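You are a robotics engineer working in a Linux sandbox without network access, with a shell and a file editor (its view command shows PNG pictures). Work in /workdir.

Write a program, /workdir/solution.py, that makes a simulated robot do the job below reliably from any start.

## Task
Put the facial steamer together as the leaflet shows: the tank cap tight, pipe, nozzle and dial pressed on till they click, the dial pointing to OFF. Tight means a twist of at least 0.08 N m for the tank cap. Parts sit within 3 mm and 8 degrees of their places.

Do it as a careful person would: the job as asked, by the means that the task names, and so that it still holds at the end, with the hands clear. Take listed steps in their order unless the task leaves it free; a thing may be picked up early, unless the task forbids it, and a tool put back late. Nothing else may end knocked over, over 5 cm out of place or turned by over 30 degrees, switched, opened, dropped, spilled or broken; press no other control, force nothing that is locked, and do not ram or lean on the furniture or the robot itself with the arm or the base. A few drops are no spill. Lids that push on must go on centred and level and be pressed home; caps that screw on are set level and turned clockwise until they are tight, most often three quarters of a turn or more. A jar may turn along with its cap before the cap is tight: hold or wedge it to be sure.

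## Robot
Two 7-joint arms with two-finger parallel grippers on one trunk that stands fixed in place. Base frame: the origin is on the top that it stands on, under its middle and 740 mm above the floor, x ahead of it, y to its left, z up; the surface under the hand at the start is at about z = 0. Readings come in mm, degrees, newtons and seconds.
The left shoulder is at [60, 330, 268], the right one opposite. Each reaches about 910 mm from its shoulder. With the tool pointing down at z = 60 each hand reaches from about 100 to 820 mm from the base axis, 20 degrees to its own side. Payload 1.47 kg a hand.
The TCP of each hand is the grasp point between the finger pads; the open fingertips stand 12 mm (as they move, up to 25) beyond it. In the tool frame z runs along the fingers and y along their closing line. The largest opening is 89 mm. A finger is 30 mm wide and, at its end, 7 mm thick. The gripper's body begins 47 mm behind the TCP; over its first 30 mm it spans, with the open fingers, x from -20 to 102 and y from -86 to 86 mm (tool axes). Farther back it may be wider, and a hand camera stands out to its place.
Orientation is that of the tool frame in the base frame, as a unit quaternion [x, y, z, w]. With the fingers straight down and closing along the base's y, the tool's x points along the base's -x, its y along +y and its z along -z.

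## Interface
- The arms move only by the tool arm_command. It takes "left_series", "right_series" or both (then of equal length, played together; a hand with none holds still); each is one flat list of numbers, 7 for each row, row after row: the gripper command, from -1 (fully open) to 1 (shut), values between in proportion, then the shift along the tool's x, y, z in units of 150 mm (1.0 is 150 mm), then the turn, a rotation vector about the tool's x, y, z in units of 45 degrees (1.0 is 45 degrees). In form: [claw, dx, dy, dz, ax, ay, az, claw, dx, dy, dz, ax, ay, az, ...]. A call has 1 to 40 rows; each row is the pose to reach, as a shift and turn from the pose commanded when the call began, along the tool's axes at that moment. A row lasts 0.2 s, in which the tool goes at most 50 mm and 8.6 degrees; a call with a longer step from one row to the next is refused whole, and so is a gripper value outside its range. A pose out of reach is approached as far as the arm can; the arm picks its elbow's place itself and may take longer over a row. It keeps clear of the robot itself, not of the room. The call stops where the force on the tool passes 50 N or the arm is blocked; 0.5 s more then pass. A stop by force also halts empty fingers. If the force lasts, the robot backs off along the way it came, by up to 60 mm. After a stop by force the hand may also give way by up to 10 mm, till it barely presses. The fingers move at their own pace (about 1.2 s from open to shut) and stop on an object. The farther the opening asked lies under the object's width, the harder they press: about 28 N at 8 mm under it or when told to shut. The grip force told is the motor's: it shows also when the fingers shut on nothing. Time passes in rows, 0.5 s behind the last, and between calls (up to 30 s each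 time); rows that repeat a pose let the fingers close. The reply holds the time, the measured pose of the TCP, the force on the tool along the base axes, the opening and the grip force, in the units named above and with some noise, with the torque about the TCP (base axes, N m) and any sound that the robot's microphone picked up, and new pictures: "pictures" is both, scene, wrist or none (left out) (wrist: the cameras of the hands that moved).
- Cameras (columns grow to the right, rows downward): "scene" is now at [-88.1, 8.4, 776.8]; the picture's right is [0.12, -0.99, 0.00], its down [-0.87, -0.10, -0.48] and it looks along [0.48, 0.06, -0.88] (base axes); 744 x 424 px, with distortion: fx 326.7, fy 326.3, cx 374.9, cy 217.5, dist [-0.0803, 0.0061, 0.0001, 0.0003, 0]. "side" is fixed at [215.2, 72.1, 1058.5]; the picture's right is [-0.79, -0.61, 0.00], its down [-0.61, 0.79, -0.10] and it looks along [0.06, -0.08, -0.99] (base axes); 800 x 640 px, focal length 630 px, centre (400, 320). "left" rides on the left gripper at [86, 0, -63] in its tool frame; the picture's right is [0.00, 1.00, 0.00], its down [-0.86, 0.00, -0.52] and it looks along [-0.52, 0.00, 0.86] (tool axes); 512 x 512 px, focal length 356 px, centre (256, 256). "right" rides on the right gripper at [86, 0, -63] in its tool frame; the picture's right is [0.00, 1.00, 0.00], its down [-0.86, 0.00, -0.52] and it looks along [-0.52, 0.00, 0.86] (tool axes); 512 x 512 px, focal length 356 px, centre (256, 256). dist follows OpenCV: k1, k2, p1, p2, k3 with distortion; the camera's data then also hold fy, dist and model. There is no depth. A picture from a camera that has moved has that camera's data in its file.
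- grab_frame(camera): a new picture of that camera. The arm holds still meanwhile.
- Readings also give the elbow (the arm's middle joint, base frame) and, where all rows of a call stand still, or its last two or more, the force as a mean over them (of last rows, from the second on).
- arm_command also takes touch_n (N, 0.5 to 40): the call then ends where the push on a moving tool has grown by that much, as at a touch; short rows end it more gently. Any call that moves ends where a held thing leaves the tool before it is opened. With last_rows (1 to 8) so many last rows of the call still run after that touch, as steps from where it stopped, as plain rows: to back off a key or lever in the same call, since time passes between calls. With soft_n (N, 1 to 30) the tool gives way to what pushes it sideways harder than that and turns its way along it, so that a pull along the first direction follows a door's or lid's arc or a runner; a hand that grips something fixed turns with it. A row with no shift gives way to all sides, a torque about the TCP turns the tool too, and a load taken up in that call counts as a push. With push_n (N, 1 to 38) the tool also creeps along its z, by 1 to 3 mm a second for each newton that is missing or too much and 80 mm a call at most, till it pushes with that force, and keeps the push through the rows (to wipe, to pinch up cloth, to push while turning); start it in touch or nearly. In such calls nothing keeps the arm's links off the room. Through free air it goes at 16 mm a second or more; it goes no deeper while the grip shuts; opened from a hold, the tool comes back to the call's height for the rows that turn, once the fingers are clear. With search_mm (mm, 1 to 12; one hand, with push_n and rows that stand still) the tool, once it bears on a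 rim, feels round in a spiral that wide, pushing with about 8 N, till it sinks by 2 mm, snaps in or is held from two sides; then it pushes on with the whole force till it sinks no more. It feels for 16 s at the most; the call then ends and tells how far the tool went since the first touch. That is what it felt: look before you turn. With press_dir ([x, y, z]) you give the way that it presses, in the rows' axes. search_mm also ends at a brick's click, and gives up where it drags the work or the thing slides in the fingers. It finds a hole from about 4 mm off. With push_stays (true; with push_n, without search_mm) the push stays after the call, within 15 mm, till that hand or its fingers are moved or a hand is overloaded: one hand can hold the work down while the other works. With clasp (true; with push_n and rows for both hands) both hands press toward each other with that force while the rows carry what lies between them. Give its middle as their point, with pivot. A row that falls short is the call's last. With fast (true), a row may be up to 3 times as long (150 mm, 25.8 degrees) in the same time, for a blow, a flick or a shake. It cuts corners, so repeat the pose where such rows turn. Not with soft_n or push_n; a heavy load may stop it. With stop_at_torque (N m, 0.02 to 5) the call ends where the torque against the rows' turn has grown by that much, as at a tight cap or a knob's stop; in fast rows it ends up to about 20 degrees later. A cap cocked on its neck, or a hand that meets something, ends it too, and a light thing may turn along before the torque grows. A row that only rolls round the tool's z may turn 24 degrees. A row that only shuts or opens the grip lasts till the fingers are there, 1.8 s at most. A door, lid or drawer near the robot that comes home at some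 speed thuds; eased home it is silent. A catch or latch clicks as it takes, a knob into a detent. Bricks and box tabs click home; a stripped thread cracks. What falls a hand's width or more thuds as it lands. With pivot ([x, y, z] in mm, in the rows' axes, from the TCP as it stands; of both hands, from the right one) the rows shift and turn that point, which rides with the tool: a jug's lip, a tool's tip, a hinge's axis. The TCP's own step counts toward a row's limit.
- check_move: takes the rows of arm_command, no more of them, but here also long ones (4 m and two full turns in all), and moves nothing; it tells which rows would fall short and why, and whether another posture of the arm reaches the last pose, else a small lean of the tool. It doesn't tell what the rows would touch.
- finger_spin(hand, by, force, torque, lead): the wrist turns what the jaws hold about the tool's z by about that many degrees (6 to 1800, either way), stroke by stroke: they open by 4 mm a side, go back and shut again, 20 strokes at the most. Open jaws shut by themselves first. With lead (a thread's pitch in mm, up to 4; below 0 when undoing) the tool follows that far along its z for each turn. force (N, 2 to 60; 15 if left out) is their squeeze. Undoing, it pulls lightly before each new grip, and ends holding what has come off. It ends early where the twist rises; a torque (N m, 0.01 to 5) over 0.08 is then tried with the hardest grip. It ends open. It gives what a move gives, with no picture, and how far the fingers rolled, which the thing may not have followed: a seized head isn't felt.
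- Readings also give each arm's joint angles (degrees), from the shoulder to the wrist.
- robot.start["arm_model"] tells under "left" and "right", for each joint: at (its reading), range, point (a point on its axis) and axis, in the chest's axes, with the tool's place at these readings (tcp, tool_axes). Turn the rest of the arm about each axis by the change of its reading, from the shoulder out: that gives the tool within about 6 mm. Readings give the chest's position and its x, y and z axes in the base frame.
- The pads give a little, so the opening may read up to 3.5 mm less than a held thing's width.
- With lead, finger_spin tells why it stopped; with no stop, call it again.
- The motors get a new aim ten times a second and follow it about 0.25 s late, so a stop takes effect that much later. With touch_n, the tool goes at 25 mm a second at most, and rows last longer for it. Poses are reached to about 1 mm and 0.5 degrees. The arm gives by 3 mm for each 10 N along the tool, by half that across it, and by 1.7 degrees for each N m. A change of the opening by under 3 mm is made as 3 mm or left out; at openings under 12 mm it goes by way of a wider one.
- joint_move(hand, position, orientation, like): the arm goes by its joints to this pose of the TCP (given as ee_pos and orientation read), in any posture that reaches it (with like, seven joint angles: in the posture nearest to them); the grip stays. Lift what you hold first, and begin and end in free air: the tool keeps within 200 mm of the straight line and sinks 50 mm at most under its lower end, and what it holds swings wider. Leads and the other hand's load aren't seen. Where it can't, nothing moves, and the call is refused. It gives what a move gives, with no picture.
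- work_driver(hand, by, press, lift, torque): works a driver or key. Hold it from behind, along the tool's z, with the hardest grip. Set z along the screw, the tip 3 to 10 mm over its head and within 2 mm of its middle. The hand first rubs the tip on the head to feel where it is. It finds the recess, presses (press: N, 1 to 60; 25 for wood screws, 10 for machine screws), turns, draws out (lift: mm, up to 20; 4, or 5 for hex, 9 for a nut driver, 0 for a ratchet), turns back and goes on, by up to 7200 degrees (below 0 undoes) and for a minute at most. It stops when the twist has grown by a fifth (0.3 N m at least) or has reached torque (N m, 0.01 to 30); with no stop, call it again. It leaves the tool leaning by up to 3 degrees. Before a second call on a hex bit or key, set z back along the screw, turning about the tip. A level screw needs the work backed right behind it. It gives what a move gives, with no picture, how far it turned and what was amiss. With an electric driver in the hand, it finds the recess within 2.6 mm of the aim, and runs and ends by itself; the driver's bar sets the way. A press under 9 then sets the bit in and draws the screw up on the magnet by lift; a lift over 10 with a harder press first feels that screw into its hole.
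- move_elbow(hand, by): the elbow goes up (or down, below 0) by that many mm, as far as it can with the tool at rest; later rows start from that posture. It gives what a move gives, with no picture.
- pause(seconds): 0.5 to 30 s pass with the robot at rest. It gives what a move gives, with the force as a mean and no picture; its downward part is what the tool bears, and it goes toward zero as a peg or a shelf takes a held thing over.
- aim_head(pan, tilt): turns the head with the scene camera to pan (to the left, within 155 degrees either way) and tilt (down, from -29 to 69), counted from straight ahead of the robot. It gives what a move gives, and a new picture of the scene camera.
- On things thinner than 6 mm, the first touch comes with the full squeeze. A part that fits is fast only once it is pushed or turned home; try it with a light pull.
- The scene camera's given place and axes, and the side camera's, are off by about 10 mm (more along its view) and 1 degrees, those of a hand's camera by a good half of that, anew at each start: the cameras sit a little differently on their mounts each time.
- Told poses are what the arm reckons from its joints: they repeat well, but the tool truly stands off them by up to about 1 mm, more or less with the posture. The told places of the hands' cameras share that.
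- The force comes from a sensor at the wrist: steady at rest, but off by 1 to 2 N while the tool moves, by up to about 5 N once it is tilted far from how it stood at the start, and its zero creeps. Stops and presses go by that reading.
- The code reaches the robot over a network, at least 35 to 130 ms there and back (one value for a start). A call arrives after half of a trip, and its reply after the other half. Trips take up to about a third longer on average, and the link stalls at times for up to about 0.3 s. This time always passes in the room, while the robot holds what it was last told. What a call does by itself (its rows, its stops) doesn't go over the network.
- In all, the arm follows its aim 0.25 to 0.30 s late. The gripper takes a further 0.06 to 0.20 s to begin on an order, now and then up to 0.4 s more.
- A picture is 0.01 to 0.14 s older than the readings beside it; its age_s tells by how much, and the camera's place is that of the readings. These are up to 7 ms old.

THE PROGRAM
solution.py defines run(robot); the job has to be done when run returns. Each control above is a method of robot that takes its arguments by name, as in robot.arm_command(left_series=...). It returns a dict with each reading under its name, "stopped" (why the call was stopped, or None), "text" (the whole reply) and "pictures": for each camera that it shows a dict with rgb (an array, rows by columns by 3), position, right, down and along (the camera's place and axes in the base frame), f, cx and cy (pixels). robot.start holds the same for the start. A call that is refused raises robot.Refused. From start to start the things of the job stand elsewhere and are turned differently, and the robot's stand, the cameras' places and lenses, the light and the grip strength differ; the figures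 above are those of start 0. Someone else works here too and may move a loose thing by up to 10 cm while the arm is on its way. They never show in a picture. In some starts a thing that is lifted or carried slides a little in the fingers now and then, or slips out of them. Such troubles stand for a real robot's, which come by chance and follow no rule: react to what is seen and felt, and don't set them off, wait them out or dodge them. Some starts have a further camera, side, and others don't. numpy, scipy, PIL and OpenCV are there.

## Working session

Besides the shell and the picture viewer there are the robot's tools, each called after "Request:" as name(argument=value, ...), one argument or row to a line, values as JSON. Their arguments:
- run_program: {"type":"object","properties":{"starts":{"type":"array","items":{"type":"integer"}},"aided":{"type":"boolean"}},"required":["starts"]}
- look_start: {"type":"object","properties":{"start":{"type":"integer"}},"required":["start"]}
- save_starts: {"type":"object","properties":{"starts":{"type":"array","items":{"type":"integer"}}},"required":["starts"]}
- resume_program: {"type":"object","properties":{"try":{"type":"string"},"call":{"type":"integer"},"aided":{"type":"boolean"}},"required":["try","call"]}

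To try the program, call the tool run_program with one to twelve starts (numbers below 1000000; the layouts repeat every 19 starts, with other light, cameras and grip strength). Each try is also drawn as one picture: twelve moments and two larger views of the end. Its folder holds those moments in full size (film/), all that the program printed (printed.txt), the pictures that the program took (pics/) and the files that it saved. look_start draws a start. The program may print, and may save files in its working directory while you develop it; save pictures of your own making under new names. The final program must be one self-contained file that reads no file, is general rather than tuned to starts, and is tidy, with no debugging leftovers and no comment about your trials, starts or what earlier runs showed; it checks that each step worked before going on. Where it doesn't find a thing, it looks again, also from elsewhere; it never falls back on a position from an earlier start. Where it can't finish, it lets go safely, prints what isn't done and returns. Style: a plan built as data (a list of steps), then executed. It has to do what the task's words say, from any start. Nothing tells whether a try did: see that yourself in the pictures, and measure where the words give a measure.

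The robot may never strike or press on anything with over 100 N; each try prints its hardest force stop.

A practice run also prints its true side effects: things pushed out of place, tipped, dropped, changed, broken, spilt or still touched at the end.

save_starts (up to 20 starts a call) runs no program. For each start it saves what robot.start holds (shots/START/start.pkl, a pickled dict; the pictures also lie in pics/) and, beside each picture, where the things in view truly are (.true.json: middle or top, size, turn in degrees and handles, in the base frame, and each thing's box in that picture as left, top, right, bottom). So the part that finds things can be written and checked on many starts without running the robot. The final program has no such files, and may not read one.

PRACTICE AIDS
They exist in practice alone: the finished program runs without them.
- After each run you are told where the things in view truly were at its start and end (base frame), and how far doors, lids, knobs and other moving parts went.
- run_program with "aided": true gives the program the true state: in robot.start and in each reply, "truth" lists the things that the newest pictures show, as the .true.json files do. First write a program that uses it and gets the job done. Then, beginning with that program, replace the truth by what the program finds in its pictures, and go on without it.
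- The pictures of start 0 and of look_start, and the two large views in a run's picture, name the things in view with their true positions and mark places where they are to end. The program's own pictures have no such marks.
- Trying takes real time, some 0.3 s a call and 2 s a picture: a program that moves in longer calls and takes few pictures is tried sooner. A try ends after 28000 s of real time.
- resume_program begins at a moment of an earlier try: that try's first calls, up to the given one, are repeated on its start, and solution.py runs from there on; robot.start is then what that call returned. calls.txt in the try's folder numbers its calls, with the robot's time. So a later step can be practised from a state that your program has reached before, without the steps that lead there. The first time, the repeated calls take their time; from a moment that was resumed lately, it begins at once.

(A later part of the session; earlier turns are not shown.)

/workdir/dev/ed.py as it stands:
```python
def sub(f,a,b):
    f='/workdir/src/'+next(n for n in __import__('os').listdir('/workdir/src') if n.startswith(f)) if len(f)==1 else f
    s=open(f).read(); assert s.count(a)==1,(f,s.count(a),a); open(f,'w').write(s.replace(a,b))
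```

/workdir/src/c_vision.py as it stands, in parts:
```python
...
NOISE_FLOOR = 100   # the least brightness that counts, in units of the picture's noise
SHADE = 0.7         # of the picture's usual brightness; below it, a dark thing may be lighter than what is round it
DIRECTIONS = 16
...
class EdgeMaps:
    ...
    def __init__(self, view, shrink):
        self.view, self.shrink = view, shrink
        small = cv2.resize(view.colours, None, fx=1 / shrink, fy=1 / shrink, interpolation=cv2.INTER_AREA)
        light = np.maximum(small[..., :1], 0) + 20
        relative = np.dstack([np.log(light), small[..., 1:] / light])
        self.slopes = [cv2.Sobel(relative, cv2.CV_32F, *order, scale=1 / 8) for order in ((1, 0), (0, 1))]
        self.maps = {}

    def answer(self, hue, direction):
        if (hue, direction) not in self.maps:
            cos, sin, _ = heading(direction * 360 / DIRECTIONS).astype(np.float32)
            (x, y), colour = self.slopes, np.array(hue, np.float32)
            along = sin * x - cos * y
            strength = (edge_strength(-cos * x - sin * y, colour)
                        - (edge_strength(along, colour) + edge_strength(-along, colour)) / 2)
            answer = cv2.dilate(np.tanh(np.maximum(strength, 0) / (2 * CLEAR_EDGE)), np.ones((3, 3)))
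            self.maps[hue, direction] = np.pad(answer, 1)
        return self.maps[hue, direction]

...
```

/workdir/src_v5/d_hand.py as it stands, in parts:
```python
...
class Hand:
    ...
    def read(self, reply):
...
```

```bash
cd /workdir && cat src/h_mount.py src/i_plan.py
```

```text
# ----------------------------------------------------------------------------
# Setting a part on and pressing it home
# ----------------------------------------------------------------------------

HOVER = 14.0
FEEL_RADII = (0, 0.4, 0.7, 0.9, 1.1, 1.3, 1.5, 1.7, 1.9)
PRESSES = (6, 13, 20, 26, 32, 38)
AIM_TOLERANCE = 8.0


def see_seat(bench, view, part):
    """The pose of a part's seat, moved to where the parts that it goes on are seen."""
    seat = SEATS[part]
    if seat.onto:
        found = refine([view], bench.assembly(seat.onto), bench.body, bench.scene(), (1, 1, 0, 0, 0, 0), 3)
        if best([found], SURE, 0.3) and gap(found.pose, bench.body) < 3:
            return found.pose @ seat.pose()
    return bench.body @ seat.pose()


def checked_view(hand):
    """A view from a hand, in which its load still has its bearing."""
    view = hand.look()
    if not see_held(hand, view):
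        raise Trouble(f"the {hand.load.part.name} has swung round in the fingers")
    return view


def bring(bench, part):
    """Carries the held part to a little over its seat, in line with it."""
    hand, seat = bench.hand, SEATS[part]
    hover = max(seat.mouth, bench.top(seat.onto)) - seat.foot + HOVER
    for _ in range(4):
        goal = seat_approach(bench, part).cheapest(seated(bench, part, inverse(hand.load.pose)))
        if goal is None:
            raise Trouble(f"the hand cannot set the {part.name} on its seat")
        spin = inverse(bench.body @ seat.pose()) @ goal @ hand.load.pose
        bench.fly(goal)
        if see_body(bench, checked_view(hand)):
            hand.lower(raised(bench.body @ seat.pose() @ spin @ inverse(hand.load.pose), hover))
            view = checked_view(hand)
            if see_body(bench, view):
                hand.move(raised(see_seat(bench, view, part) @ spin @ inverse(hand.load.pose), hover - 5), within=1)
                return
    raise Trouble("the body does not stay where it is")


def straighten(bench, part):
    """Turns a part that is held in its seat until it is upright and points the right way."""
    hand, where = bench.hand, bench.hand.carried()
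    turn = turn_of(spun(bearing((bench.body if SEATS[part].aimed else where)[:, 0])) @ inverse(where))
    shares = np.linspace(0, 1, 4 + int(np.linalg.norm(turn) / 6))[1:]
    hand.play([nudged(where, np.r_[0, 0, 0, share * turn]) @ inverse(hand.load.pose) for share in shares], touch_n=15)


def foot_height(hand):
    return hand.carried()[2, 3]


def insert(bench, part):
    """Lowers the held part into its seat; where it meets the rim, it is lifted and tried a little to the side."""
    hand, seat, start = bench.hand, SEATS[part], bench.hand.aim
    for k, radius in enumerate(FEEL_RADII):
        if radius:
            hand.move(shifted(start, heading(137.5 * k) * radius + UP * (hand.tool[2, 3] + 3 - start[2, 3])))
        hand.feel(foot_height(hand) - seat.foot + 2, force=3)
        line = hand.tool
        hand.push(6, line)
        if foot_height(hand) < seat.mouth - 0.5:
            hand.push(seat.push, line)
        if foot_height(hand) < seat.mouth - 1.2:
            return
    raise Trouble(f"the {part.name} does not enter its seat")


def leave(bench, part):
    """Lets go of a part on its seat, and lifts the fingers over its top."""
    hand, seat = bench.hand, SEATS[part]
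    bench.mounted[part] = seat.pose(max(foot_height(hand), seat.foot))
    hand.let_go()
    hand.move(raised(hand.tool, part.height - part.grip + 18))


def set_on(bench, part):
    """Takes a part and leaves it on its seat, unless it stands there already."""
    if part not in bench.mounted:
        take(bench, part)
        (straighten if bench.in_seat(part, bench.hand.carried()) else bring)(bench, part)
        insert(bench, part)
        if part is CAP:
            turn_stroke(bench)
        leave(bench, part)


def see_aim(bench, part):
    """The pose in which a mounted part is seen; None if no view shows it."""
    for wrist in (bench.hand.wrist_angle(bench.hand.tool), 0, 90, -90):
        top = apply(bench.body @ bench.mounted[part], UP * part.height)
        view = bench.overlook(top, min(top[2] + 80, LOOKOUT), wrist)
        if view and see_body(bench, view):
            guesses = [bench.body @ bench.mounted[part] @ turn for turn in turns(ORIGIN, part.period, 3, 24)]
            slack = (*SEATED_SLACK, 15 if part.period else 0)
            found = best([refine([view], part.model, guess, bench.scene(), slack) for guess in guesses], SURE, 0.6)
            where = found and (read_mark(view, found.pose) if part is DIAL else found.pose)
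            if where is not None:
                return where
    return None


def check_aim(bench, part):
    """Looks whether a mounted part stands straight and points the right way; if not, and not yet fast, it is loose."""
    fast = part in bench.home or bench.hand.clicked
    where = see_aim(bench, part)
    if where is None:
        if fast:
            return
        del bench.mounted[part]
        raise Trouble(f"the {part.name} is not to be seen on its seat")
    off = angle_between(where, bench.body)
    if off > (AIM_TOLERANCE if fast else 0.7 * AIM_TOLERANCE):
        if not fast:
            del bench.mounted[part]
            bench.loose[part] = where
        raise Trouble(f"the {part.name} is {off:.0f} degrees off")


def press_home(bench, part):
    """Feels with the fingertips how high a mounted part stands, and presses it down until it is home."""
    hand, seat = bench.hand, SEATS[part]
    see_body(bench, hand.look())
    tools = [bench.body @ raised(bench.mounted[part], 2) @ pressing(part, yaw, lean)
             for yaw in range(0, 360, 15) for lean in LEANS]
    line = Approach(bench, hand_skin(part.hollow), hand.wrist_angle(hand.tool)).cheapest(
        [(angle_between(tool, hand.tool) / 40, tool) for tool in tools])
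    if line is None:
        raise Trouble(f"the hand cannot press on the {part.name}")
    level = line[2, 3] - 2 - (bench.mounted[part][2, 3] - seat.foot)
    hand.opening = part.hollow
    if gap(line, hand.tool) > 25 or angle_between(line, hand.tool) > 12:
        bench.fly(line)
    hand.set_opening(part.hollow)
    hand.lower(raised(line, 8), within=1)
    if not hand.feel(hand.aim[2, 3] - level + 4):
        del bench.mounted[part]
        raise Trouble(f"the {part.name} is not on its seat")
    for force in PRESSES:
        hand.push(force, line)
        proud = hand.tool[2, 3] - level
        if proud < 1.5 and (hand.clicked or not seat.clicks):
            bench.mounted[part] = seat.pose()
            bench.home.add(part)
            hand.move(raised(line, 16))
            return
    bench.mounted[part] = seat.pose(seat.foot + max(proud, 0))
    if part is not CAP and not hand.clicked:
        bench.loose[part] = bench.body @ bench.mounted.pop(part)
    raise Trouble(f"the {part.name} does not go home")


# ----------------------------------------------------------------------------
# The tank's cap
# ----------------------------------------------------------------------------

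PITCH = 3.0
SCREW_PUSH = 8.0
WEDGE_MOMENT = 0.6  # N m; tips the tank against its well so that it cannot turn along
TIGHT = 0.16        # N m; twice what is asked, as the wrist's reading is noisy


def twist_clockwise(hand, angle, step=20.0):
    count = math.ceil(angle / step)
    poses = [hand.aim @ spun(angle * (k + 1) / count) for k in range(count)]
    hand.play(poses + poses[-1:] * 2, push_n=SCREW_PUSH)


def turn_stroke(bench):
    """Turns the held cap as far as the wrist goes; tells whether it went down its thread all the way."""
    hand = bench.hand
    angle, before = max(hand.wrist_angle(hand.tool) + STROKE, 20), hand.tool[2, 3]
    while angle > 40 and not (bench.leeway(hand.aim @ spun(angle)) > 0
                              and hand.reaches([hand.aim @ spun(angle * k / 6) for k in range(1, 7)])):
        angle -= 20
    twist_clockwise(hand, angle)
    return before - hand.tool[2, 3] > 0.6 * PITCH * angle / 360


def regrip_cap(bench, wrist):
    """Takes the mounted cap anew, with the wrist turned back; returns the force and torque read before it pushes."""
    hand = bench.hand
    see_body(bench, hand.look())
    cap = bench.body @ bench.mounted[CAP]
    approach = Approach(bench, hand_skin(CAP.width + FINGER_ROOM), wrist, (CAP, TANK))
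    goal = approach.cheapest([(0, cap @ gripping(CAP, yaw, 0)) for yaw in CAP.yaws])
    if goal is None:
        raise Trouble("the hand cannot take the cap")
    hand.opening = CAP.width + FINGER_ROOM
    if gap(goal, hand.tool) > 25:
        bench.fly(goal)
    hand.lower(goal, within=1)
    hand.set_opening(CAP.width - SQUEEZE)
    if abs(hand.width - CAP.width) > 3:
        hand.let_go()
        del bench.mounted[CAP]
        raise Trouble("the cap is not on the tank")
    hand.load = Load(CAP, inverse(hand.tool) @ cap, hand.width, ORIGIN)
    zero = hand.force, hand.torque
    hand.push(SCREW_PUSH)
    return zero


def screw_down(bench, _):
    """Turns the cap, stroke by stroke, until it sinks no more."""
    for _ in range(6):
        regrip_cap(bench, STROKE)
        sank = turn_stroke(bench)
        leave(bench, CAP)
        if not sank:
            return


def tighten(bench, _):
    """Wedges the tank in its well by tipping it, and turns the cap until the twist is enough."""
    hand = bench.hand
    force, torque = regrip_cap(bench, 90)
    foot = apply(bench.body, SEATS[TANK].pose()[:3, 3])
    axis = heading(bearing(bench.body[:3, 3] - foot) + 90)

    def wedged(angle):
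        return pose(foot, axis * angle) @ pose(-foot) @ hand.aim

    def moment():
        return -(hand.torque - torque + np.cross(hand.tool[:3, 3] - foot, hand.force - force) / 1000) @ axis

    tip = 0
    while tip < 10 and moment() < WEDGE_MOMENT:
        hand.play([wedged(1)] * 4, push_n=SCREW_PUSH)
        tip += 1
    twist = turned = 0
    while twist < TIGHT and turned < 170:
        angle = 9 if twist < 0.09 else 4
        twist_clockwise(hand, angle, 5)
        twist, turned = -(hand.torque - torque) @ hand.tool[:3, 2], turned + angle
    hand.play([wedged(-tip * (k + 1) / 4) for k in range(4)])
    leave(bench, CAP)
    if twist < TIGHT:
        raise Trouble("the cap is not yet tight")


# ----------------------------------------------------------------------------
# The plan
# ----------------------------------------------------------------------------

@dataclass(frozen=True)
class Step:
    aim: str
    part: Thing
    actions: tuple      # each is called with the bench and the part, and raises Trouble if it did not work


PLAN = [
    Step("find the body", BODY, (find_body,)),
    Step("find the parts", TRAY, (find_parts,)),
    Step("make room before the dial", BODY, (make_room,)),
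    Step("put the filter in its seat", FILTER, (set_on, press_home)),
    Step("put the tank over the filter", TANK, (set_on, press_home)),
    Step("screw the cap tight", CAP, (set_on, screw_down, tighten, press_home)),
    Step("click the pipe into its socket", PIPE, (set_on, press_home)),
    Step("put the basket in the pipe", BASKET, (set_on, press_home)),
    Step("put the wick in the basket", WICK, (set_on, press_home)),
    Step("click the nozzle onto the pipe", NOZZLE, (set_on, check_aim, press_home)),
    Step("click the dial on", DIAL, (set_on, check_aim, press_home)),
    Step("see that the dial points to OFF", DIAL, (check_aim,)),
    Step("take the hands away", BODY, (park_both,)),
]
ATTEMPTS = 5


def back_off(bench, _):
    """After trouble: takes the hand up, waits for anything that fell to come to rest, and puts its load down."""
    hand = bench.hand
    if hand.load and (hand.load.part in bench.mounted or bench.in_seat(hand.load.part, hand.carried())):
        leave(bench, hand.load.part)
    hand.unfold()
    hand.rise(bench.above(hand.tool)[2, 3])
    hand.rest(3)
    if hand.load:
        put_down(bench)


def let_go_safely(bench, _):
    """Lowers a load for which no place was found until it touches what is under it, and leaves it there."""
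    if bench.hand.load:
        bench.hand.feel(bench.hand.tool[2, 3], force=3)
        bench.hand.let_go()


def attempt(bench, step):
    """Runs a step's actions in turn; tells whether they all worked."""
    try:
        for action in step.actions:
            action(bench, step.part)
    except (Trouble, bench.robot.Refused) as trouble:
        print(f"Trying to {step.aim}: {trouble}.")
        return False
    return True


BACK_OFF = Step("back off", BODY, (back_off,))
GIVE_UP = Step("let go and stand clear", BODY, (let_go_safely, park_both))


def carry_out(bench, step):
    for _ in range(ATTEMPTS):
        if attempt(bench, step):
            return True
        if not attempt(bench, BACK_OFF):
            attempt(bench, BACK_OFF)
    return False


def run(robot):
    bench = Bench(robot)
    for number, step in enumerate(PLAN):
        if not carry_out(bench, step):
            attempt(bench, GIVE_UP)
            print("Not done: " + "; ".join(left.aim for left in PLAN[number:]) + ".")
            return
    print("The steamer is put together.")
```

```bash
cd /workdir && cat dev/t33.py && cat dev/st.py && cat dev/t31.py && cat dev/h_inj.py
```

```text
exec(open('/workdir/dev/t32.py').read().split("if __name__")[0])
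C=[(run,*case(run,step,second(run,step))) for run,step,call in CASES]
for run,b,part,H,VS,t in C:
    for v in H+VS: v.med=np.median(v.colours[...,0])
    print(run,[round(v.med) for v in VS])
    for k in (0,.5,.7,.9,9):
        for v in H+VS: v.shade=k*v.med
        s=truefit(b,part,VS,t); c=np.array(t['centre'])
        G=[q for v in VS for q in scan_part(b,v,part,c*LEVEL,45,part.falls) if q.support>LIKELY]
        G=[fit_part(b,VS,part,q.pose) for q in G]; good=lambda q: np.linalg.norm(apply(q.pose,part.middle)-c)<2.5
        f=lambda Q: '%.2f/%.0f'%max([(q.support,q.evidence) for q in Q],default=(0,0),key=lambda x:x[1])
        HH=scan_part(b,H[0],part,c*LEVEL,220,part.falls)
        print('  ',k,'true %.2f e%.0f'%(s.support,s.evidence),'scan good',sum(map(good,G)),f(filter(good,G)),'bad',f(q for q in G if not good(q)),'hunt',[(round(q.support,2),round(span(apply(q.pose,part.middle),c))) for q in HH if q.support>LIKELY])
# offline bench from a saved state
exec(open('/workdir/dev/v.py').read())
def unplain(v,b):
    k,x=v
    return {'thing':lambda:BY[x],'hand':lambda:b.hands[x=='right'],'array':lambda:np.array(x),'dict':lambda:{unplain(p,b):unplain(q,b) for p,q in x},'list':lambda:[unplain(p,b) for p in x],'set':lambda:{unplain(p,b) for p in x},'raw':lambda:x,'box':lambda:Box(*x),'load':lambda:Load(*[unplain(p,b) for p in x])}[k]()
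def bench_at(run,i,j,call=None):
    st=pickle.load(open(glob.glob(f'/workdir/runs/{run}*/states.pkl')[0],'rb'))
    k=[k for k in st if isinstance(k,tuple) and k[:2]==(i,j) and (call is None or k[2]==call)][0]
    b=Bench.__new__(Bench); b.hands=[Hand.__new__(Hand),Hand.__new__(Hand)]
    for o,d in zip((b,*b.hands),st[k]):
        for kk,v in d.items(): setattr(o,kk,unplain(v,b))
    return b
def why(ap,tool):
    h=ap.hand; w,s=h.wrist_angle(tool),h.stretch(tool)
    if abs(w)>WRIST_LIMIT: return 'wrist'
    if not FOLDED<s<STRETCHED: return 's%.0f'%s
    r=ap.relief.room(apply(tool,ap.skin))
    if not r: return 'room'
    l=ap.bench.leeway(tool)
    if l<=0: return 'l%.0f'%l
    return '%.0f/%.0f'%(ap.cost(tool),r)
# offline: study the filter in the well (039_start47), then plan
src=open('/workdir/dev/t27.py').read()
exec(src[:src.index("def study")])
L,F=load('039_start47'); b=bench_at('039_start47',3,0,126); h=b.hand
def V(n):
    r=L[n][2]; p=pic_of(r); w=told_camera(p); T=tool_of(r,'right'); w[:3,3]=T[:3,3]
    return View(p,w@h.mount,h.white,placed(fingers(r['right_width']),T))
VS=[V(135),V(140),V(146)]
S=[fit_part(b,VS,FILTER,upright(234,-165,53,y)@FILTER.resting(90)) for y in range(0,180,15)]
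s=max(S,key=lambda s:s.evidence); w=s.pose; print(apply(w,FILTER.middle),tilt_of(w),bearing(w[:,2]),s.support,s.evidence)
ims=[]
for v in [V(129)]+VS:
    m=Match(v,FILTER.model,w,b.scene()); print('true support %.2f shown %.2f'%(m.support(),m.shape.shown),v.tinted(apply(w,FILTER.middle)+CROSS*16,FILTER.tints),v.colour(apply(w,FILTER.middle)+CROSS*16), v.colour(np.array([245.6,-150.5,60])+CROSS*16))
    ims.append(crop(v,FILTER.model,w,b.scene(),size=300))
    for q in scan_part(b,v,FILTER,np.array([234,-154,0.]),45,FILTER.falls): print('   ',apply(q.pose,FILTER.middle),'%.2f e%.0f tilt %.0f %.0f'%(q.support,q.evidence,tilt_of(q.pose),bearing(q.pose[:,2])))
sheet(ims,4)
b.loose[FILTER]=w; c=apply(inverse(w),apply(b.body,np.array(WELL)+UP*61)); print('well centre in part frame',c)
def study(*a): return True
try: take(b,FILTER); print('ok',TR)
except Trouble as e: print(e,TR)

_play0=Hand.play
_INJ={}; _FELL={}
class _Lost(Exception): pass
def _play1(self,poses,**o):
    w=_who(); L=self.load
    kind='lower' if 'bring>lower>feel' in w else 'rise' if 'bring>fly>rise' in w else 'move' if 'bring>fly' in w else None
    if L and L.part in _INJ and kind==_INJ[L.part][0] and len(poses)>1:
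        kind,u=_INJ.pop(L.part); k=int(u*(len(poses)-1))
        rows=poses[:k+3]; rows=rows+rows[-1:]*(k+6-len(rows))
        ser=np.array(self.series(rows)[self.side+'_series']).reshape(-1,7)
        ser[k:,0]=1-2*(L.width+7)/FULL_OPENING
        self.read(self.robot.arm_command(**{self.side+'_series':ser.ravel().tolist()})); self.aim=self.tool
        print('!! INJECT drop',L.part.name,kind,'at',self.carried()[:3,3]); _FELL[L.part]=(kind,_P[0].n)
        return _play0(self,[self.aim]*3)
    return _play0(self,poses,**o)
Hand.play=_play1
_NEEDS={TANK:FILTER,CAP:TANK,BASKET:PIPE,WICK:BASKET,NOZZLE:PIPE}
_hunt=hunt; _HUNTS={}
_over=Bench.overlook
def _over1(b,*a):
    if _who().endswith('hunt'):
        _HUNTS['n']=_HUNTS.get('n',0)+1
        if _HUNTS['n']>13: raise Trouble('hunt cut')
    return _over(b,*a)
Bench.overlook=_over1
def hunt(b,part): _HUNTS.clear(); return _hunt(b,part)
def _HOOK(p):
    rng=np.random.default_rng(int(abs(p.start['left_ee_pos'][0]*1000+p.start['right_ee_pos'][1]*10))+globals().get('_SEED',0))
    for q in PARTS: _INJ[q]=(rng.choice(['rise','move','lower'],p=[.2,.35,.45]),rng.uniform(0,1))
    b=Bench(p); failed=set(); res=[]
    for step in PLAN:
        if _NEEDS.get(step.part) in failed or step.part in failed: failed.add(step.part); continue
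        n0=p.n; k0=len(_TROUBLES); ok=False; at=None
        for a in range(3):
            ok=attempt(b,step)
            if ok: break
            if not attempt(b,BACK_OFF): attempt(b,BACK_OFF)
            t=_TRUTH.get(step.part)
            if at is None and t: at=(apply(inverse(b.body),np.array(t['centre'])).round().astype(int).tolist(),t['tilt'])
            if _TROUBLES[-1][1]=='hunt cut': break
        if not ok:
            failed.add(step.part); attempt(b,Step('x',BODY,(let_go_safely,)))
        if len(_TROUBLES)>k0:
            res.append('%s %s %s %s calls %d %s'%(step.part.name,'OK' if ok else 'FAIL',_FELL.get(step.part),at,p.n-n0,[t for t in _TROUBLES[k0:] if 'left the' not in t[1]]))
            print('RESULT',res[-1])
    _TROUBLES[:]=res
```

```bash
cd /workdir && cat dev/build.py dev/wrap.py dev/p.sh dev/ed.py; nproc; ls runs | tail -20
```

```text
"""build.py final | [until=N] [resume=RUN:step.action[:call]] [hook=file]"""
import sys,glob,pickle,ast
src=''.join(open(f).read() for f in sorted(glob.glob('/workdir/src/*.py')))
o=dict(a.split('=') for a in sys.argv[1:] if '=' in a)
if 'final' not in sys.argv:
    res=None
    if 'resume' in o:
        run,ij,*c=o['resume'].split(':'); i,j=map(int,ij.split('.'))
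        st=pickle.load(open(glob.glob(f'/workdir/runs/{run}*/states.pkl')[0],'rb'))
        k=[k for k in st if k[:2]==(i,j) and (not c or k[2]==int(c[0]))][0]; res=(k[2],i,j,st[k]); print('resume at call',k[2])
    src+='\n_RESUME=%r\n_UNTIL=%d\n_PAD=%d\n_HOOK=None\n'%(res,int(o.get('until',99)),int(o.get('pad',0)))+open('/workdir/dev/wrap.py').read()
    if 'hook' in o: src+=open(o['hook']).read()
ast.parse(src); open('/workdir/solution.py','w').write(src)
print(len(src.splitlines()),'lines')


# ---- DEV WRAPPER ----
import sys as _sys, pickle as _pk, time as _time, traceback as _tb
np.set_printoptions(precision=1, suppress=True, linewidth=220)
_NAMES={'steamer leaflet':LEAFLET,'steamer body':BODY,'charcoal filter':FILTER,'water tank':TANK,'tank cap':CAP,'steam pipe':PIPE,'aroma basket':BASKET,'aroma wick':WICK,'swivel nozzle':NOZZLE,'dial knob':DIAL}
_BY={t.name:t for t in _NAMES.values()}
_TRUTH={}; _LOG=[]; _FITS=[]; _STATES={}; _P=[None]
def _tpose(t):
    p=upright(t['centre'][0],t['centre'][1],t['foot_top_z'][0],t['yaw'])
    return p@pose((0,9,0)) if 'nozzle' in t['name'] else p
def _who(skip=2):
    f=_sys._getframe(skip); o=[]
    while f and f.f_code.co_name not in('run','_run'):
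        n=f.f_code.co_name
        if not n.startswith(('_','<')) and n not in('play','call','carry_out','attempt') and [n]!=o[-1:]: o.append(n)
        f=f.f_back
    return '>'.join(reversed(o))
class _Proxy:
    def __init__(s,robot): s.r=robot; s.n=_RESUME[0] if _RESUME else 0; s.start=robot.start; s.Refused=robot.Refused; s.keep('start',{},robot.start); s.bench=None
    def keep(s,name,kw,rep):
        for t in rep.get('truth') or []:
            if t['name'] in _NAMES: _TRUTH[_NAMES[t['name']]]=t
        r=dict(rep); r['pictures']={k:{**p,'rgb':cv2.imencode('.png',np.asarray(p['rgb']),[16,1])[1]} for k,p in (rep.get('pictures') or {}).items()}
        _LOG.append((s.n,name,kw,r))
    def __getattr__(s,name):
        def call(**kw):
            try: rep=getattr(s.r,name)(**kw)
            except s.Refused as e:
                print('   REFUSED',name,_who(),str(e)[:200]); _LOG.append((s.n,name,kw,None)); raise
            s.n+=1
            s.keep(name,kw,rep)
            if name=='check_move':
                if 'short' in rep['text']: print('   check',_who()[-40:],rep['text'][:130])
                elif not _STATES.get('okay'): _STATES['okay']=1; print('   check ok text:',rep['text'][:200])
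                return rep
            side=next((k[:-7] for k in kw if k.endswith('_series')),kw.get('camera',kw.get('hand')))
            if side in('left','right'):
                T=pose(rep[side+'_ee_pos'],Rotation.from_quat(rep[side+'_orientation']).as_rotvec(degrees=True))
                extra=[l[:130] for l in rep['text'].split('\n') if not l.startswith(('left','right','chest','head','t:'))]
                if kw.get('pictures'): print('%d LOOK %s %s %s'%(s.n,side[0],_who(),T[:3,3]))
                else: print('%d t%.0f %s %s %s yaw%.0f j7 %.0f F%s T%s w%.1f'%(s.n,rep['t'],side[0],_who(),T[:3,3],yaw_of(T),rep[side+'_joint angles'][6],np.array(rep.get(side+'_mean force',rep[side+'_force'])),rep[side+'_ft_torque'],rep[side+'_width']),{k:v for k,v in kw.items() if k in('push_n','search_mm')} or '',extra or '')
            else: print(s.n,name,kw)
            return rep
        return call
_refine=refine
def _err(th,p):
    if th not in _TRUTH: return ''
    t=_TRUTH[th]
    if t['tilt']>3: return 'mid err%s TILT%d/%d'%((apply(p,th.middle)-t['centre']),t['tilt'],tilt_of(p))
    g=_tpose(t); return 'err%s'%(p-g)[:3,3]+(' %.1f'%wrap(bearing(p[:,0])-bearing(g[:,0])) if th.period or th is DIAL else '')
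def refine(views,model,guess,others,slack,reach=4.0,axes=ORIGIN):
    r=_refine(views,model,guess,others,slack,reach,axes)
    th=next((t for t in (*_NAMES.values(),TRAY,LEAFLET) if t.model is model),BODY if model[0][0] is BODY.model[0][0] else None)
    who=_who().split('>')[-3:]
    print('      fit %s %s %.2f/%.2f e%.0f at%s moved%s %s'%(th.name if th else 'stack','>'.join(who),r.support,r.shown,r.evidence,r.pose[:3,3],(r.pose-guess)[:3,3],_err(th,r.pose)))
    _FITS.append((_P[0].n,th and th.name,who,[v.camera for v in views],guess,slack,reach,r.pose,r.support,r.shown,_TRUTH.get(th),_P[0].bench.hand.white))
    return r
_see_held=see_held
def see_held(h,view):
    a=h.carried(); ok=_see_held(h,view); b=h.carried()
    print('      held',h.load.part.name,'before',_err(h.load.part,a),'after',_err(h.load.part,b),'SLIDE %.1f'%(a-b)[2,3] if abs((a-b)[2,3])>.1 else '')
    _FITS.append((_P[0].n,h.load.part.name,['held'],[view.camera],a,None,None,b,0,0,_TRUTH.get(h.load.part),h.white))
    if not ok: print('   SWUNG %.0f'%angle_between(a,b))
    return ok
_pick=pick
def pick(bench,part,grip,girth,rest,room):
    t=bench.loose[part]@grip; h=bench.hand
    print('   PICK',part.name,h.side,'polar',h.polar(t),'stretch %.0f'%h.stretch(t),'leeway %.0f'%bench.leeway(t),'tilt %.0f->%.0f'%(tilt_of(bench.loose[part]),tilt_of(rest)),'purchase',purchase(part,grip),'room',room,'cpu %.0f'%_time.process_time())
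    return _pick(bench,part,grip,girth,rest,room)
_solve=solve_mount
def solve_mount(shots,mount):
    m,b,s=_solve(shots,mount); d=inverse(mount)@m
    print('   MOUNT',d[:3,3],turn_of(d).round(2).tolist(),'support %.2f'%s,'body err',(b-_tpose(_TRUTH[BODY]))[:2,3] if BODY in _TRUTH else b[:2,3])
    return m,b,s
_mark=read_mark
def read_mark(view,dial):
    m=_mark(view,dial)
    print('      mark',m if m is None else 'dial yaw %.1f'%bearing(m[:,0]),'true',_TRUTH.get(DIAL,{}).get('yaw'))
    return m
def _plain(v):
    if isinstance(v,Thing): return ('thing',v.name)
    if isinstance(v,Hand): return ('hand',v.side)
    if isinstance(v,Box): return ('box',[v.low.tolist(),v.high.tolist()])
    if isinstance(v,Load): return ('load',[_plain(x) for x in vars(v).values()])
    if isinstance(v,np.ndarray): return ('array',v.tolist())
    if isinstance(v,dict): return ('dict',[(_plain(k),_plain(x)) for k,x in v.items()])
    if isinstance(v,(list,set)): return (type(v).__name__,[_plain(x) for x in v])
    return ('raw',v.item() if isinstance(v,np.generic) else v)
def _unplain(v,b):
    k,x=v
    return {'thing':lambda:_BY[x],'hand':lambda:b.hands[x=='right'],'array':lambda:np.array(x),'dict':lambda:{_unplain(p,b):_unplain(q,b) for p,q in x},'list':lambda:[_unplain(p,b) for p in x],'set':lambda:{_unplain(p,b) for p in x},'raw':lambda:x,'box':lambda:Box(*x),'load':lambda:Load(*[_unplain(p,b) for p in x])}[k]()
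def _state(b): return [{k:_plain(v) for k,v in vars(o).items() if k not in('robot','hands')} for o in (b,*b.hands)]
def _restore(b,st):
    for o,d in zip((b,*b.hands),st):
        for k,v in d.items(): setattr(o,k,_unplain(v,b))
_init=Bench.__init__
def _init2(b,robot):
    _init(b,robot); robot.bench=b
    if _RESUME: _restore(b,_RESUME[3])
Bench.__init__=_init2
def _traced(i,j,f):
    def _g(bench,part):
        _STATES[i,j,_P[0].n]=_state(bench)
        print('== step %d.%d %s %s (call %d, cpu %.0f)'%(i,j,f.__name__,part.name,_P[0].n,_time.process_time()))
        if _TRUTH.get(part): print('      truth',_TRUTH[part]['centre'],_TRUTH[part]['yaw'],_TRUTH[part]['tilt'],_TRUTH[part]['foot_top_z'])
        return f(bench,part)
    return _g
PLAN[:]=[Step(s.aim,s.part,tuple(_traced(i,j,f) for j,f in enumerate(s.actions) if not _RESUME or (i,j)>=_RESUME[1:3])) for i,s in enumerate(PLAN) if (not _RESUME or i>=_RESUME[1]) and i<=_UNTIL]
_run=run
def run(robot):
    _P[0]=p=_Proxy(robot)
    try:
        if _HOOK: _HOOK(p)
        else: _run(p)
    except Exception: print(_tb.format_exc()[-1500:])
    finally:
        _pk.dump((_LOG,_FITS),open('log.pkl','wb')); _pk.dump(_STATES,open('states.pkl','wb'))
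        print('END calls',p.n,'cpu %.0f'%_time.process_time())
        if _PAD: print(' '*2600)
        if _PAD: print('TROUBLES',*_TROUBLES,sep='\n ')
_TROUBLES=[]
def _tinit(self,*a):
    Exception.__init__(self,*a); _TROUBLES.append((_P[0].n,a[0])); print('!! TROUBLE',a[0])
Trouble.__init__=_tinit
#!/bin/bash
# p.sh RUN_startN
grep -v "scan_part\|^ *$" /workdir/runs/$1/printed.txt | cut -c1-${W:-190}
def sub(f,a,b):
    f='/workdir/src/'+next(n for n in __import__('os').listdir('/workdir/src') if n.startswith(f)) if len(f)==1 else f
    s=open(f).read(); assert s.count(a)==1,(f,s.count(a),a); open(f,'w').write(s.replace(a,b))
2
035_start11
035_start12
035_start13
035_start26
036_start21
036_start24
036_start28
036_start33
037_start1
038_start1
039_start39
039_start40
039_start42
039_start47
039_start50
039_start56
040_start43
040_start44
040_start48
040_start52
```

```bash
cd /workdir && cp src/c_vision.py /tmp/c_before_maps.py && python - <<'E'
exec(open('dev/ed.py').read())
sub('c',"""        self.maps = {}

    def answer""","""        self.telling = np.ones_like(small)
        self.telling[..., 0] = cv2.dilate(small[..., 0], np.ones((3, 3))) > view.shade
        self.maps = {}

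    def answer""")
sub('c',"(x, y), colour = self.slopes, np.array(hue, np.float32)","(x, y), colour = self.slopes, self.telling * np.array(hue, np.float32)")
E
cat dev/t32.py; time python dev/t33.py
```

```text
"""offline: replay hunt views + studies for fallen parts. t32.py RUN part dropcall"""
exec(open('/workdir/dev/st.py').read())
def views_of(run):
    L,F=load(run); txt=open(glob.glob(f'/workdir/runs/{run}/printed.txt')[0]).read().splitlines()
    looks=[(int(l.split()[0]),l.split()[2],l.split()[3]) for l in txt if ' LOOK ' in l]
    return L,looks
def mk(L,b,n):
    r=L[n][2]; side=next(iter(r['pictures'])); h=b.hands[side=='right']; p=pic_of(r); w=told_camera(p); T=tool_of(r,side); w[:3,3]=T[:3,3]
    return View(p,w@h.mount,h.white,placed(fingers(r[side+'_width']),T))
def case(run,step,call):
    """bench, first hunt view, the three study views nearest the truth, truth"""
    L,looks=views_of(run); b=bench_at(run,step,0,call); part=PLAN[step].part
    looks=[l for l in looks if l[0]>call]
    t=next(u for n in sorted(L) if n>call for u in L[n][2].get('truth') or [] if NAMES.get(u['name']) is part)
    c=np.array(t['centre']); H=[n for n,s,w in looks if w.endswith('hunt>overlook>look')][:3]
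    S=[n for n,s,w in looks if w.endswith('study>overlook>look') and span(np.array(L[n][2][('left' if s=='l' else 'right')+'_ee_pos']),c)<90][:3]
    return b,part,[mk(L,b,n) for n in H],[mk(L,b,n) for n in S],t
def truefit(b,part,VS,t):
    c=np.array(t['centre'])
    S=[refine(VS,part.model,pose(c)@spun(y)@tipped(t['tilt'])@pose(-part.middle),b.scene(),(1,1,1,3,3,10)) for y in range(0,360,15)]
    return max(S,key=lambda s:s.evidence)
CASES=[('039_start47',3,126),('040_start44',3,None),('040_start48',3,133)]
def second(run,step):
    st=pickle.load(open(f'/workdir/runs/{run}/states.pkl','rb')); return [k[2] for k in st if isinstance(k,tuple) and k[:2]==(step,0)][1]
if __name__=='__main__':
    ims=[]
    for run,step,call in CASES:
        b,part,H,VS,t=case(run,step,second(run,step)); s=truefit(b,part,VS,t)
        print(run,t['centre'],t['tilt'],'true %.2f e%.0f'%(s.support,s.evidence),[round(Match(v,part.model,s.pose,b.scene()).support(),2) for v in H[:1]+VS])
        ims+=[crop(v,part.model,s.pose,b.scene(),size=280) for v in H[:1]+VS]
    sheet(ims,4)
039_start47 [73, 80, 75]
   0 true 0.46 e33 scan good 0 0.00/0 bad 0.41/-4 hunt [(0.53, 199), (0.69, 20), (0.69, 19)]
   0.5 true 0.55 e52 scan good 4 0.57/57 bad 0.40/11 hunt [(0.53, 199), (0.69, 20), (0.72, 19), (0.7, 2)]
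   0.7 true 0.76 e97 scan good 4 0.77/99 bad 0.52/32 hunt [(0.68, 3), (0.68, 3), (0.53, 199), (0.69, 19), (0.66, 19), (0.8, 2)]
   0.9 true 0.79 e104 scan good 5 0.82/110 bad 0.43/12 hunt [(0.68, 3), (0.68, 3), (0.53, 199), (0.62, 19), (0.61, 19), (0.77, 2)]
   9 true 0.82 e109 scan good 5 0.83/112 bad 0.52/33 hunt [(0.66, 3), (0.66, 3), (0.77, 3), (0.81, 2), (0.65, 18)]
040_start44 [85, 56, 80]
   0 true 0.50 e13 scan good 0 0.00/0 bad 0.35/-9 hunt [(0.53, 16), (0.52, 5)]
   0.5 true 0.60 e34 scan good 1 0.47/12 bad 0.00/1 hunt [(0.53, 15), (0.59, 4)]
   0.7 true 0.66 e45 scan good 2 0.53/24 bad 0.00/9 hunt [(0.48, 12), (0.69, 0)]
   0.9 true 0.71 e55 scan good 3 0.68/56 bad 0.00/13 hunt [(0.52, 12), (0.71, 0)]
   9 true 0.78 e69 scan good 1 0.77/77 bad 0.56/31 hunt [(0.53, 23), (0.71, 0), (0.76, 0)]
040_start48 [97, 81, 95]
   0 true 0.49 e34 scan good 0 0.00/0 bad 0.36/-15 hunt [(0.53, 3)]
   0.5 true 0.54 e45 scan good 0 0.00/0 bad 0.51/25 hunt [(0.5, 1)]
   0.7 true 0.70 e71 scan good 0 0.00/0 bad 0.52/26 hunt [(0.59, 4), (0.58, 3)]
   0.9 true 0.80 e86 scan good 0 0.00/0 bad 0.54/29 hunt [(0.59, 4)]
   9 true 0.81 e87 scan good 0 0.00/0 bad 0.46/14 hunt [(0.64, 4), (0.6, 8)]
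real	4m2.395s
user	4m0.839s
sys	0m1.114s
```

```bash
cd /workdir && sed -i 's/^SHADE = 0.7 /SHADE = 0.9 /' src/c_vision.py && grep -n "^SHADE" src/c_vision.py && cat dev/t27.py dev/v.py && time python dev/t31.py 2>&1 | tail -8
```

```text
10:SHADES = {"yellow": (0.09, 0.94), "green": (-0.86, 0.29), "blue": (-0.22, -0.52), "pink": (0.47, 0.08),
14:SHADE = 0.9         # of the picture's usual brightness; below it, a dark thing may be lighter than what is round it
# offline: can fallen parts be recovered?
exec(open('/workdir/dev/st.py').read())
from multiprocessing import Pool
Hand.reaches=lambda h,path: all(FOLDED-10<h.stretch(t)<STRETCHED for t in path)
def _use(b,h):
    if h is not b.hand:
        o=b.hand; aside=400+(b.body[1,3]-o.base[1])*o.outward
        o.tool=o.aim=o.from_polar(math.degrees(math.asin(np.clip(aside/320,.05,.85)))*o.outward,320,LOOKOUT); o.elbow=o.base+(-50,0,550); o.last_joint=0; b.hand=h
    return h
Bench.use=_use
TR=[]
def pick(b,part,grip,girth,rest,room):
    h=b.hand; w=b.loose.pop(part); h.tool=h.aim=raised(w@grip,15); h.last_joint=h.wrist_angle(h.tool); h.load=Load(part,inverse(grip),girth,rest)
    TR.append('%s%s %d>%d l%d'%(h.side[0],'E'*(girth!=part.width)+'T'*(room<9),tilt_of(w),tilt_of(rest),180-tilt_of(h.tool))); return True
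def put_down(b):
    h=b.hand; L=h.load; g=landing(b,L.part,inverse(L.pose),L.width,L.rest)
    if g is None: raise Trouble('no room')
    b.loose[L.part]=g@L.pose; h.load=None; h.tool=h.aim=h.from_polar(*h.polar(g)[:2],160); h.last_joint=0
def study(*a): return True
RUNS=['035_start26','034_start3','034_start17','035_start10','035_start12']
def one(k):
    rng=np.random.default_rng(k); step=3+k%8; run=RUNS[(k//8)%len(RUNS)]
    b=bench_at(run,step,0); part=PLAN[step].part; b.hand.last_joint=b.hand.wrist_angle(b.hand.tool)
    a=b.loose.pop(part)[:3,3]; z=apply(b.body,SEATS[part].spot); sk=skin_of(b.scene(),4.0)
    from scipy.spatial import cKDTree
    tree=cKDTree(sk[sk[:,2]>4.5])
    while True:
        p=(a+max(rng.uniform(-.5,1),0)*(z-a)+rng.normal(0,55,3))*LEVEL; p=b.grounded(p[None])[0]
        w=upright(*p,rng.uniform(0,360))@part.resting(*part.falls[rng.choice(len(part.falls),p=[.75,.25] if len(part.falls)>1 else [1])])
        if p[2]<10 and tree.query(apply(w,part.skin))[0].min()>3 and p[0]>110 and all(span(p,h.base)>90 for h in b.hands) and all(span(p,x[:3,3])>q.radius for q,x in b.loose.items()): break
    b.loose[part]=w; TR.clear(); t=time.process_time()
    try: take(b,part); res='ok'
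    except Trouble as e: res=str(e)
    return k,run,part.name,res,p[:2].round(),round(tilt_of(w)),round(tree.query(apply(w,part.skin))[0].min()),list(TR),round(time.process_time()-t)
if __name__=='__main__':
    with Pool(2) as P: R=P.map(one,range(int(sys.argv[1]),int(sys.argv[2])),1)
    for r in R:
        if r[3]!='ok' or len(r[7])>3+(r[5]>150): print(r)
    print(sum(r[3]=='ok' for r in R),len(R),'mean picks',np.mean([len(r[7]) for r in R]),'cpu',np.mean([r[8] for r in R]),max(r[8] for r in R))
import sys, pickle, time, json, glob
for f in sorted(glob.glob('/workdir/src/[a-%s]_*.py'%globals().get('UPTO','z'))): exec(open(f).read())
np.set_printoptions(precision=1, suppress=True, linewidth=200)
NAMES={'steamer leaflet':LEAFLET,'steamer body':BODY,'charcoal filter':FILTER,'water tank':TANK,'tank cap':CAP,'steam pipe':PIPE,'aroma basket':BASKET,'aroma wick':WICK,'swivel nozzle':NOZZLE,'dial knob':DIAL,'left steamer tray':TRAY,'right steamer tray':TRAY}
BY={t.name:t for t in NAMES.values()}
def true_pose(t):
    p=upright(t['centre'][0],t['centre'][1],t['foot_top_z'][0],t['yaw'])
    if 'nozzle' in t['name']: p=p@pose((0,9,0))
    return p
def rgb_of(view): return np.clip(view.colours@np.linalg.inv(CHANNELS.T),0,255)
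def tool_of(rep,side):
    T=np.eye(4); T[:3,:3]=Rotation.from_quat(rep[side+'_orientation']).as_matrix(); T[:3,3]=rep[side+'_ee_pos']; return T
def own(rep,side): return placed(fingers(rep[side+'_width']),tool_of(rep,side))
def load(run):
    L,F=pickle.load(open((glob.glob(f"/workdir/runs/{run}/log.pkl") or glob.glob(f"/workdir/runs/{run}*/log.pkl"))[0],'rb')); return {n:(name,kw,r) for n,name,kw,r in L if r},F
def pic_of(rep):
    p=dict(next(iter(rep['pictures'].values()))); p['rgb']=cv2.imdecode(p['rgb'],1); return p
def view_of(L,n,cam,white=1.0):
    rep=L[n][2]; side=next(iter(rep['pictures'])); return View(pic_of(rep),cam,white,own(rep,side) if side!='scene' else ())
def crop(v,model,where,others=(),size=260,half=None,dots=True,gamma=.7):
    u=v.project(apply(where,skin_of(model,5))); c=(u.min(0)+u.max(0))/2; half=half or (u.max(0)-u.min(0)).max()*.62
    S=size/2/half; M=np.array([[-S,0,size/2+S*c[0]],[0,-S,size/2+S*c[1]]])
    im=cv2.warpAffine(np.clip(255*(rgb_of(v)[:,:,::-1]/255)**gamma,0,255).astype(np.uint8),M,(size,size),flags=cv2.INTER_CUBIC)
    if dots:
        m=Match(v,model,where,others)
        for q,h,r in zip(v.project(apply(where,m.shape.points))@M[:,:2].T+M[:,2],m.hits,m.shape.rim):
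            cv2.circle(im,tuple(int(x) for x in np.round(q)),1,((0,255,0) if r else (255,255,0)) if h>.5 else ((0,0,255) if r else (255,0,255)),-1)
    return im
def sheet(ims,cols,f='/workdir/dev/a.png'):
    ims=ims+[ims[0]*0]*(-len(ims)%cols); cv2.imwrite(f,np.vstack([np.hstack(ims[k:k+cols]) for k in range(0,len(ims),cols)]))
def label(im,t): cv2.putText(im,t,(3,12),0,.42,(0,0,0),3); cv2.putText(im,t,(3,12),0,.42,(0,255,255),1); return im
def dataset(): return pickle.load(open('/workdir/dev/set.pkl','rb'))
def view_d(d):
    p=dict(d['pic']); p['rgb']=cv2.imdecode(p['rgb'],1); return View(p,d['cam'],d['white'],placed(fingers(d['width']),d['tool']))
TN={t.name:k for k,t in NAMES.items()}
    [ 214.4 -145.6   68. ] 0.52 e4 tilt 0 0
    [ 232.1 -150.9   68. ] 0.50 e7 tilt 0 0
    [ 224.9 -136.9   68. ] 0.29 e-5 tilt 0 0
    [ 233.3 -164.3   61.6] 0.81 e34 tilt 89 -140
    [ 233.  -164.5   61.9] 0.65 e20 tilt 95 46
    [ 223.9 -149.9   64.4] 0.63 e19 tilt 84 29
well centre in part frame [ 0.5  7.7 22.6]
no hand can take the filter []
real	0m11.233s
user	0m11.211s
sys	0m0.187s
```

```bash
cd /workdir && python dev/build.py pad=1
```

```text
2260 lines
```

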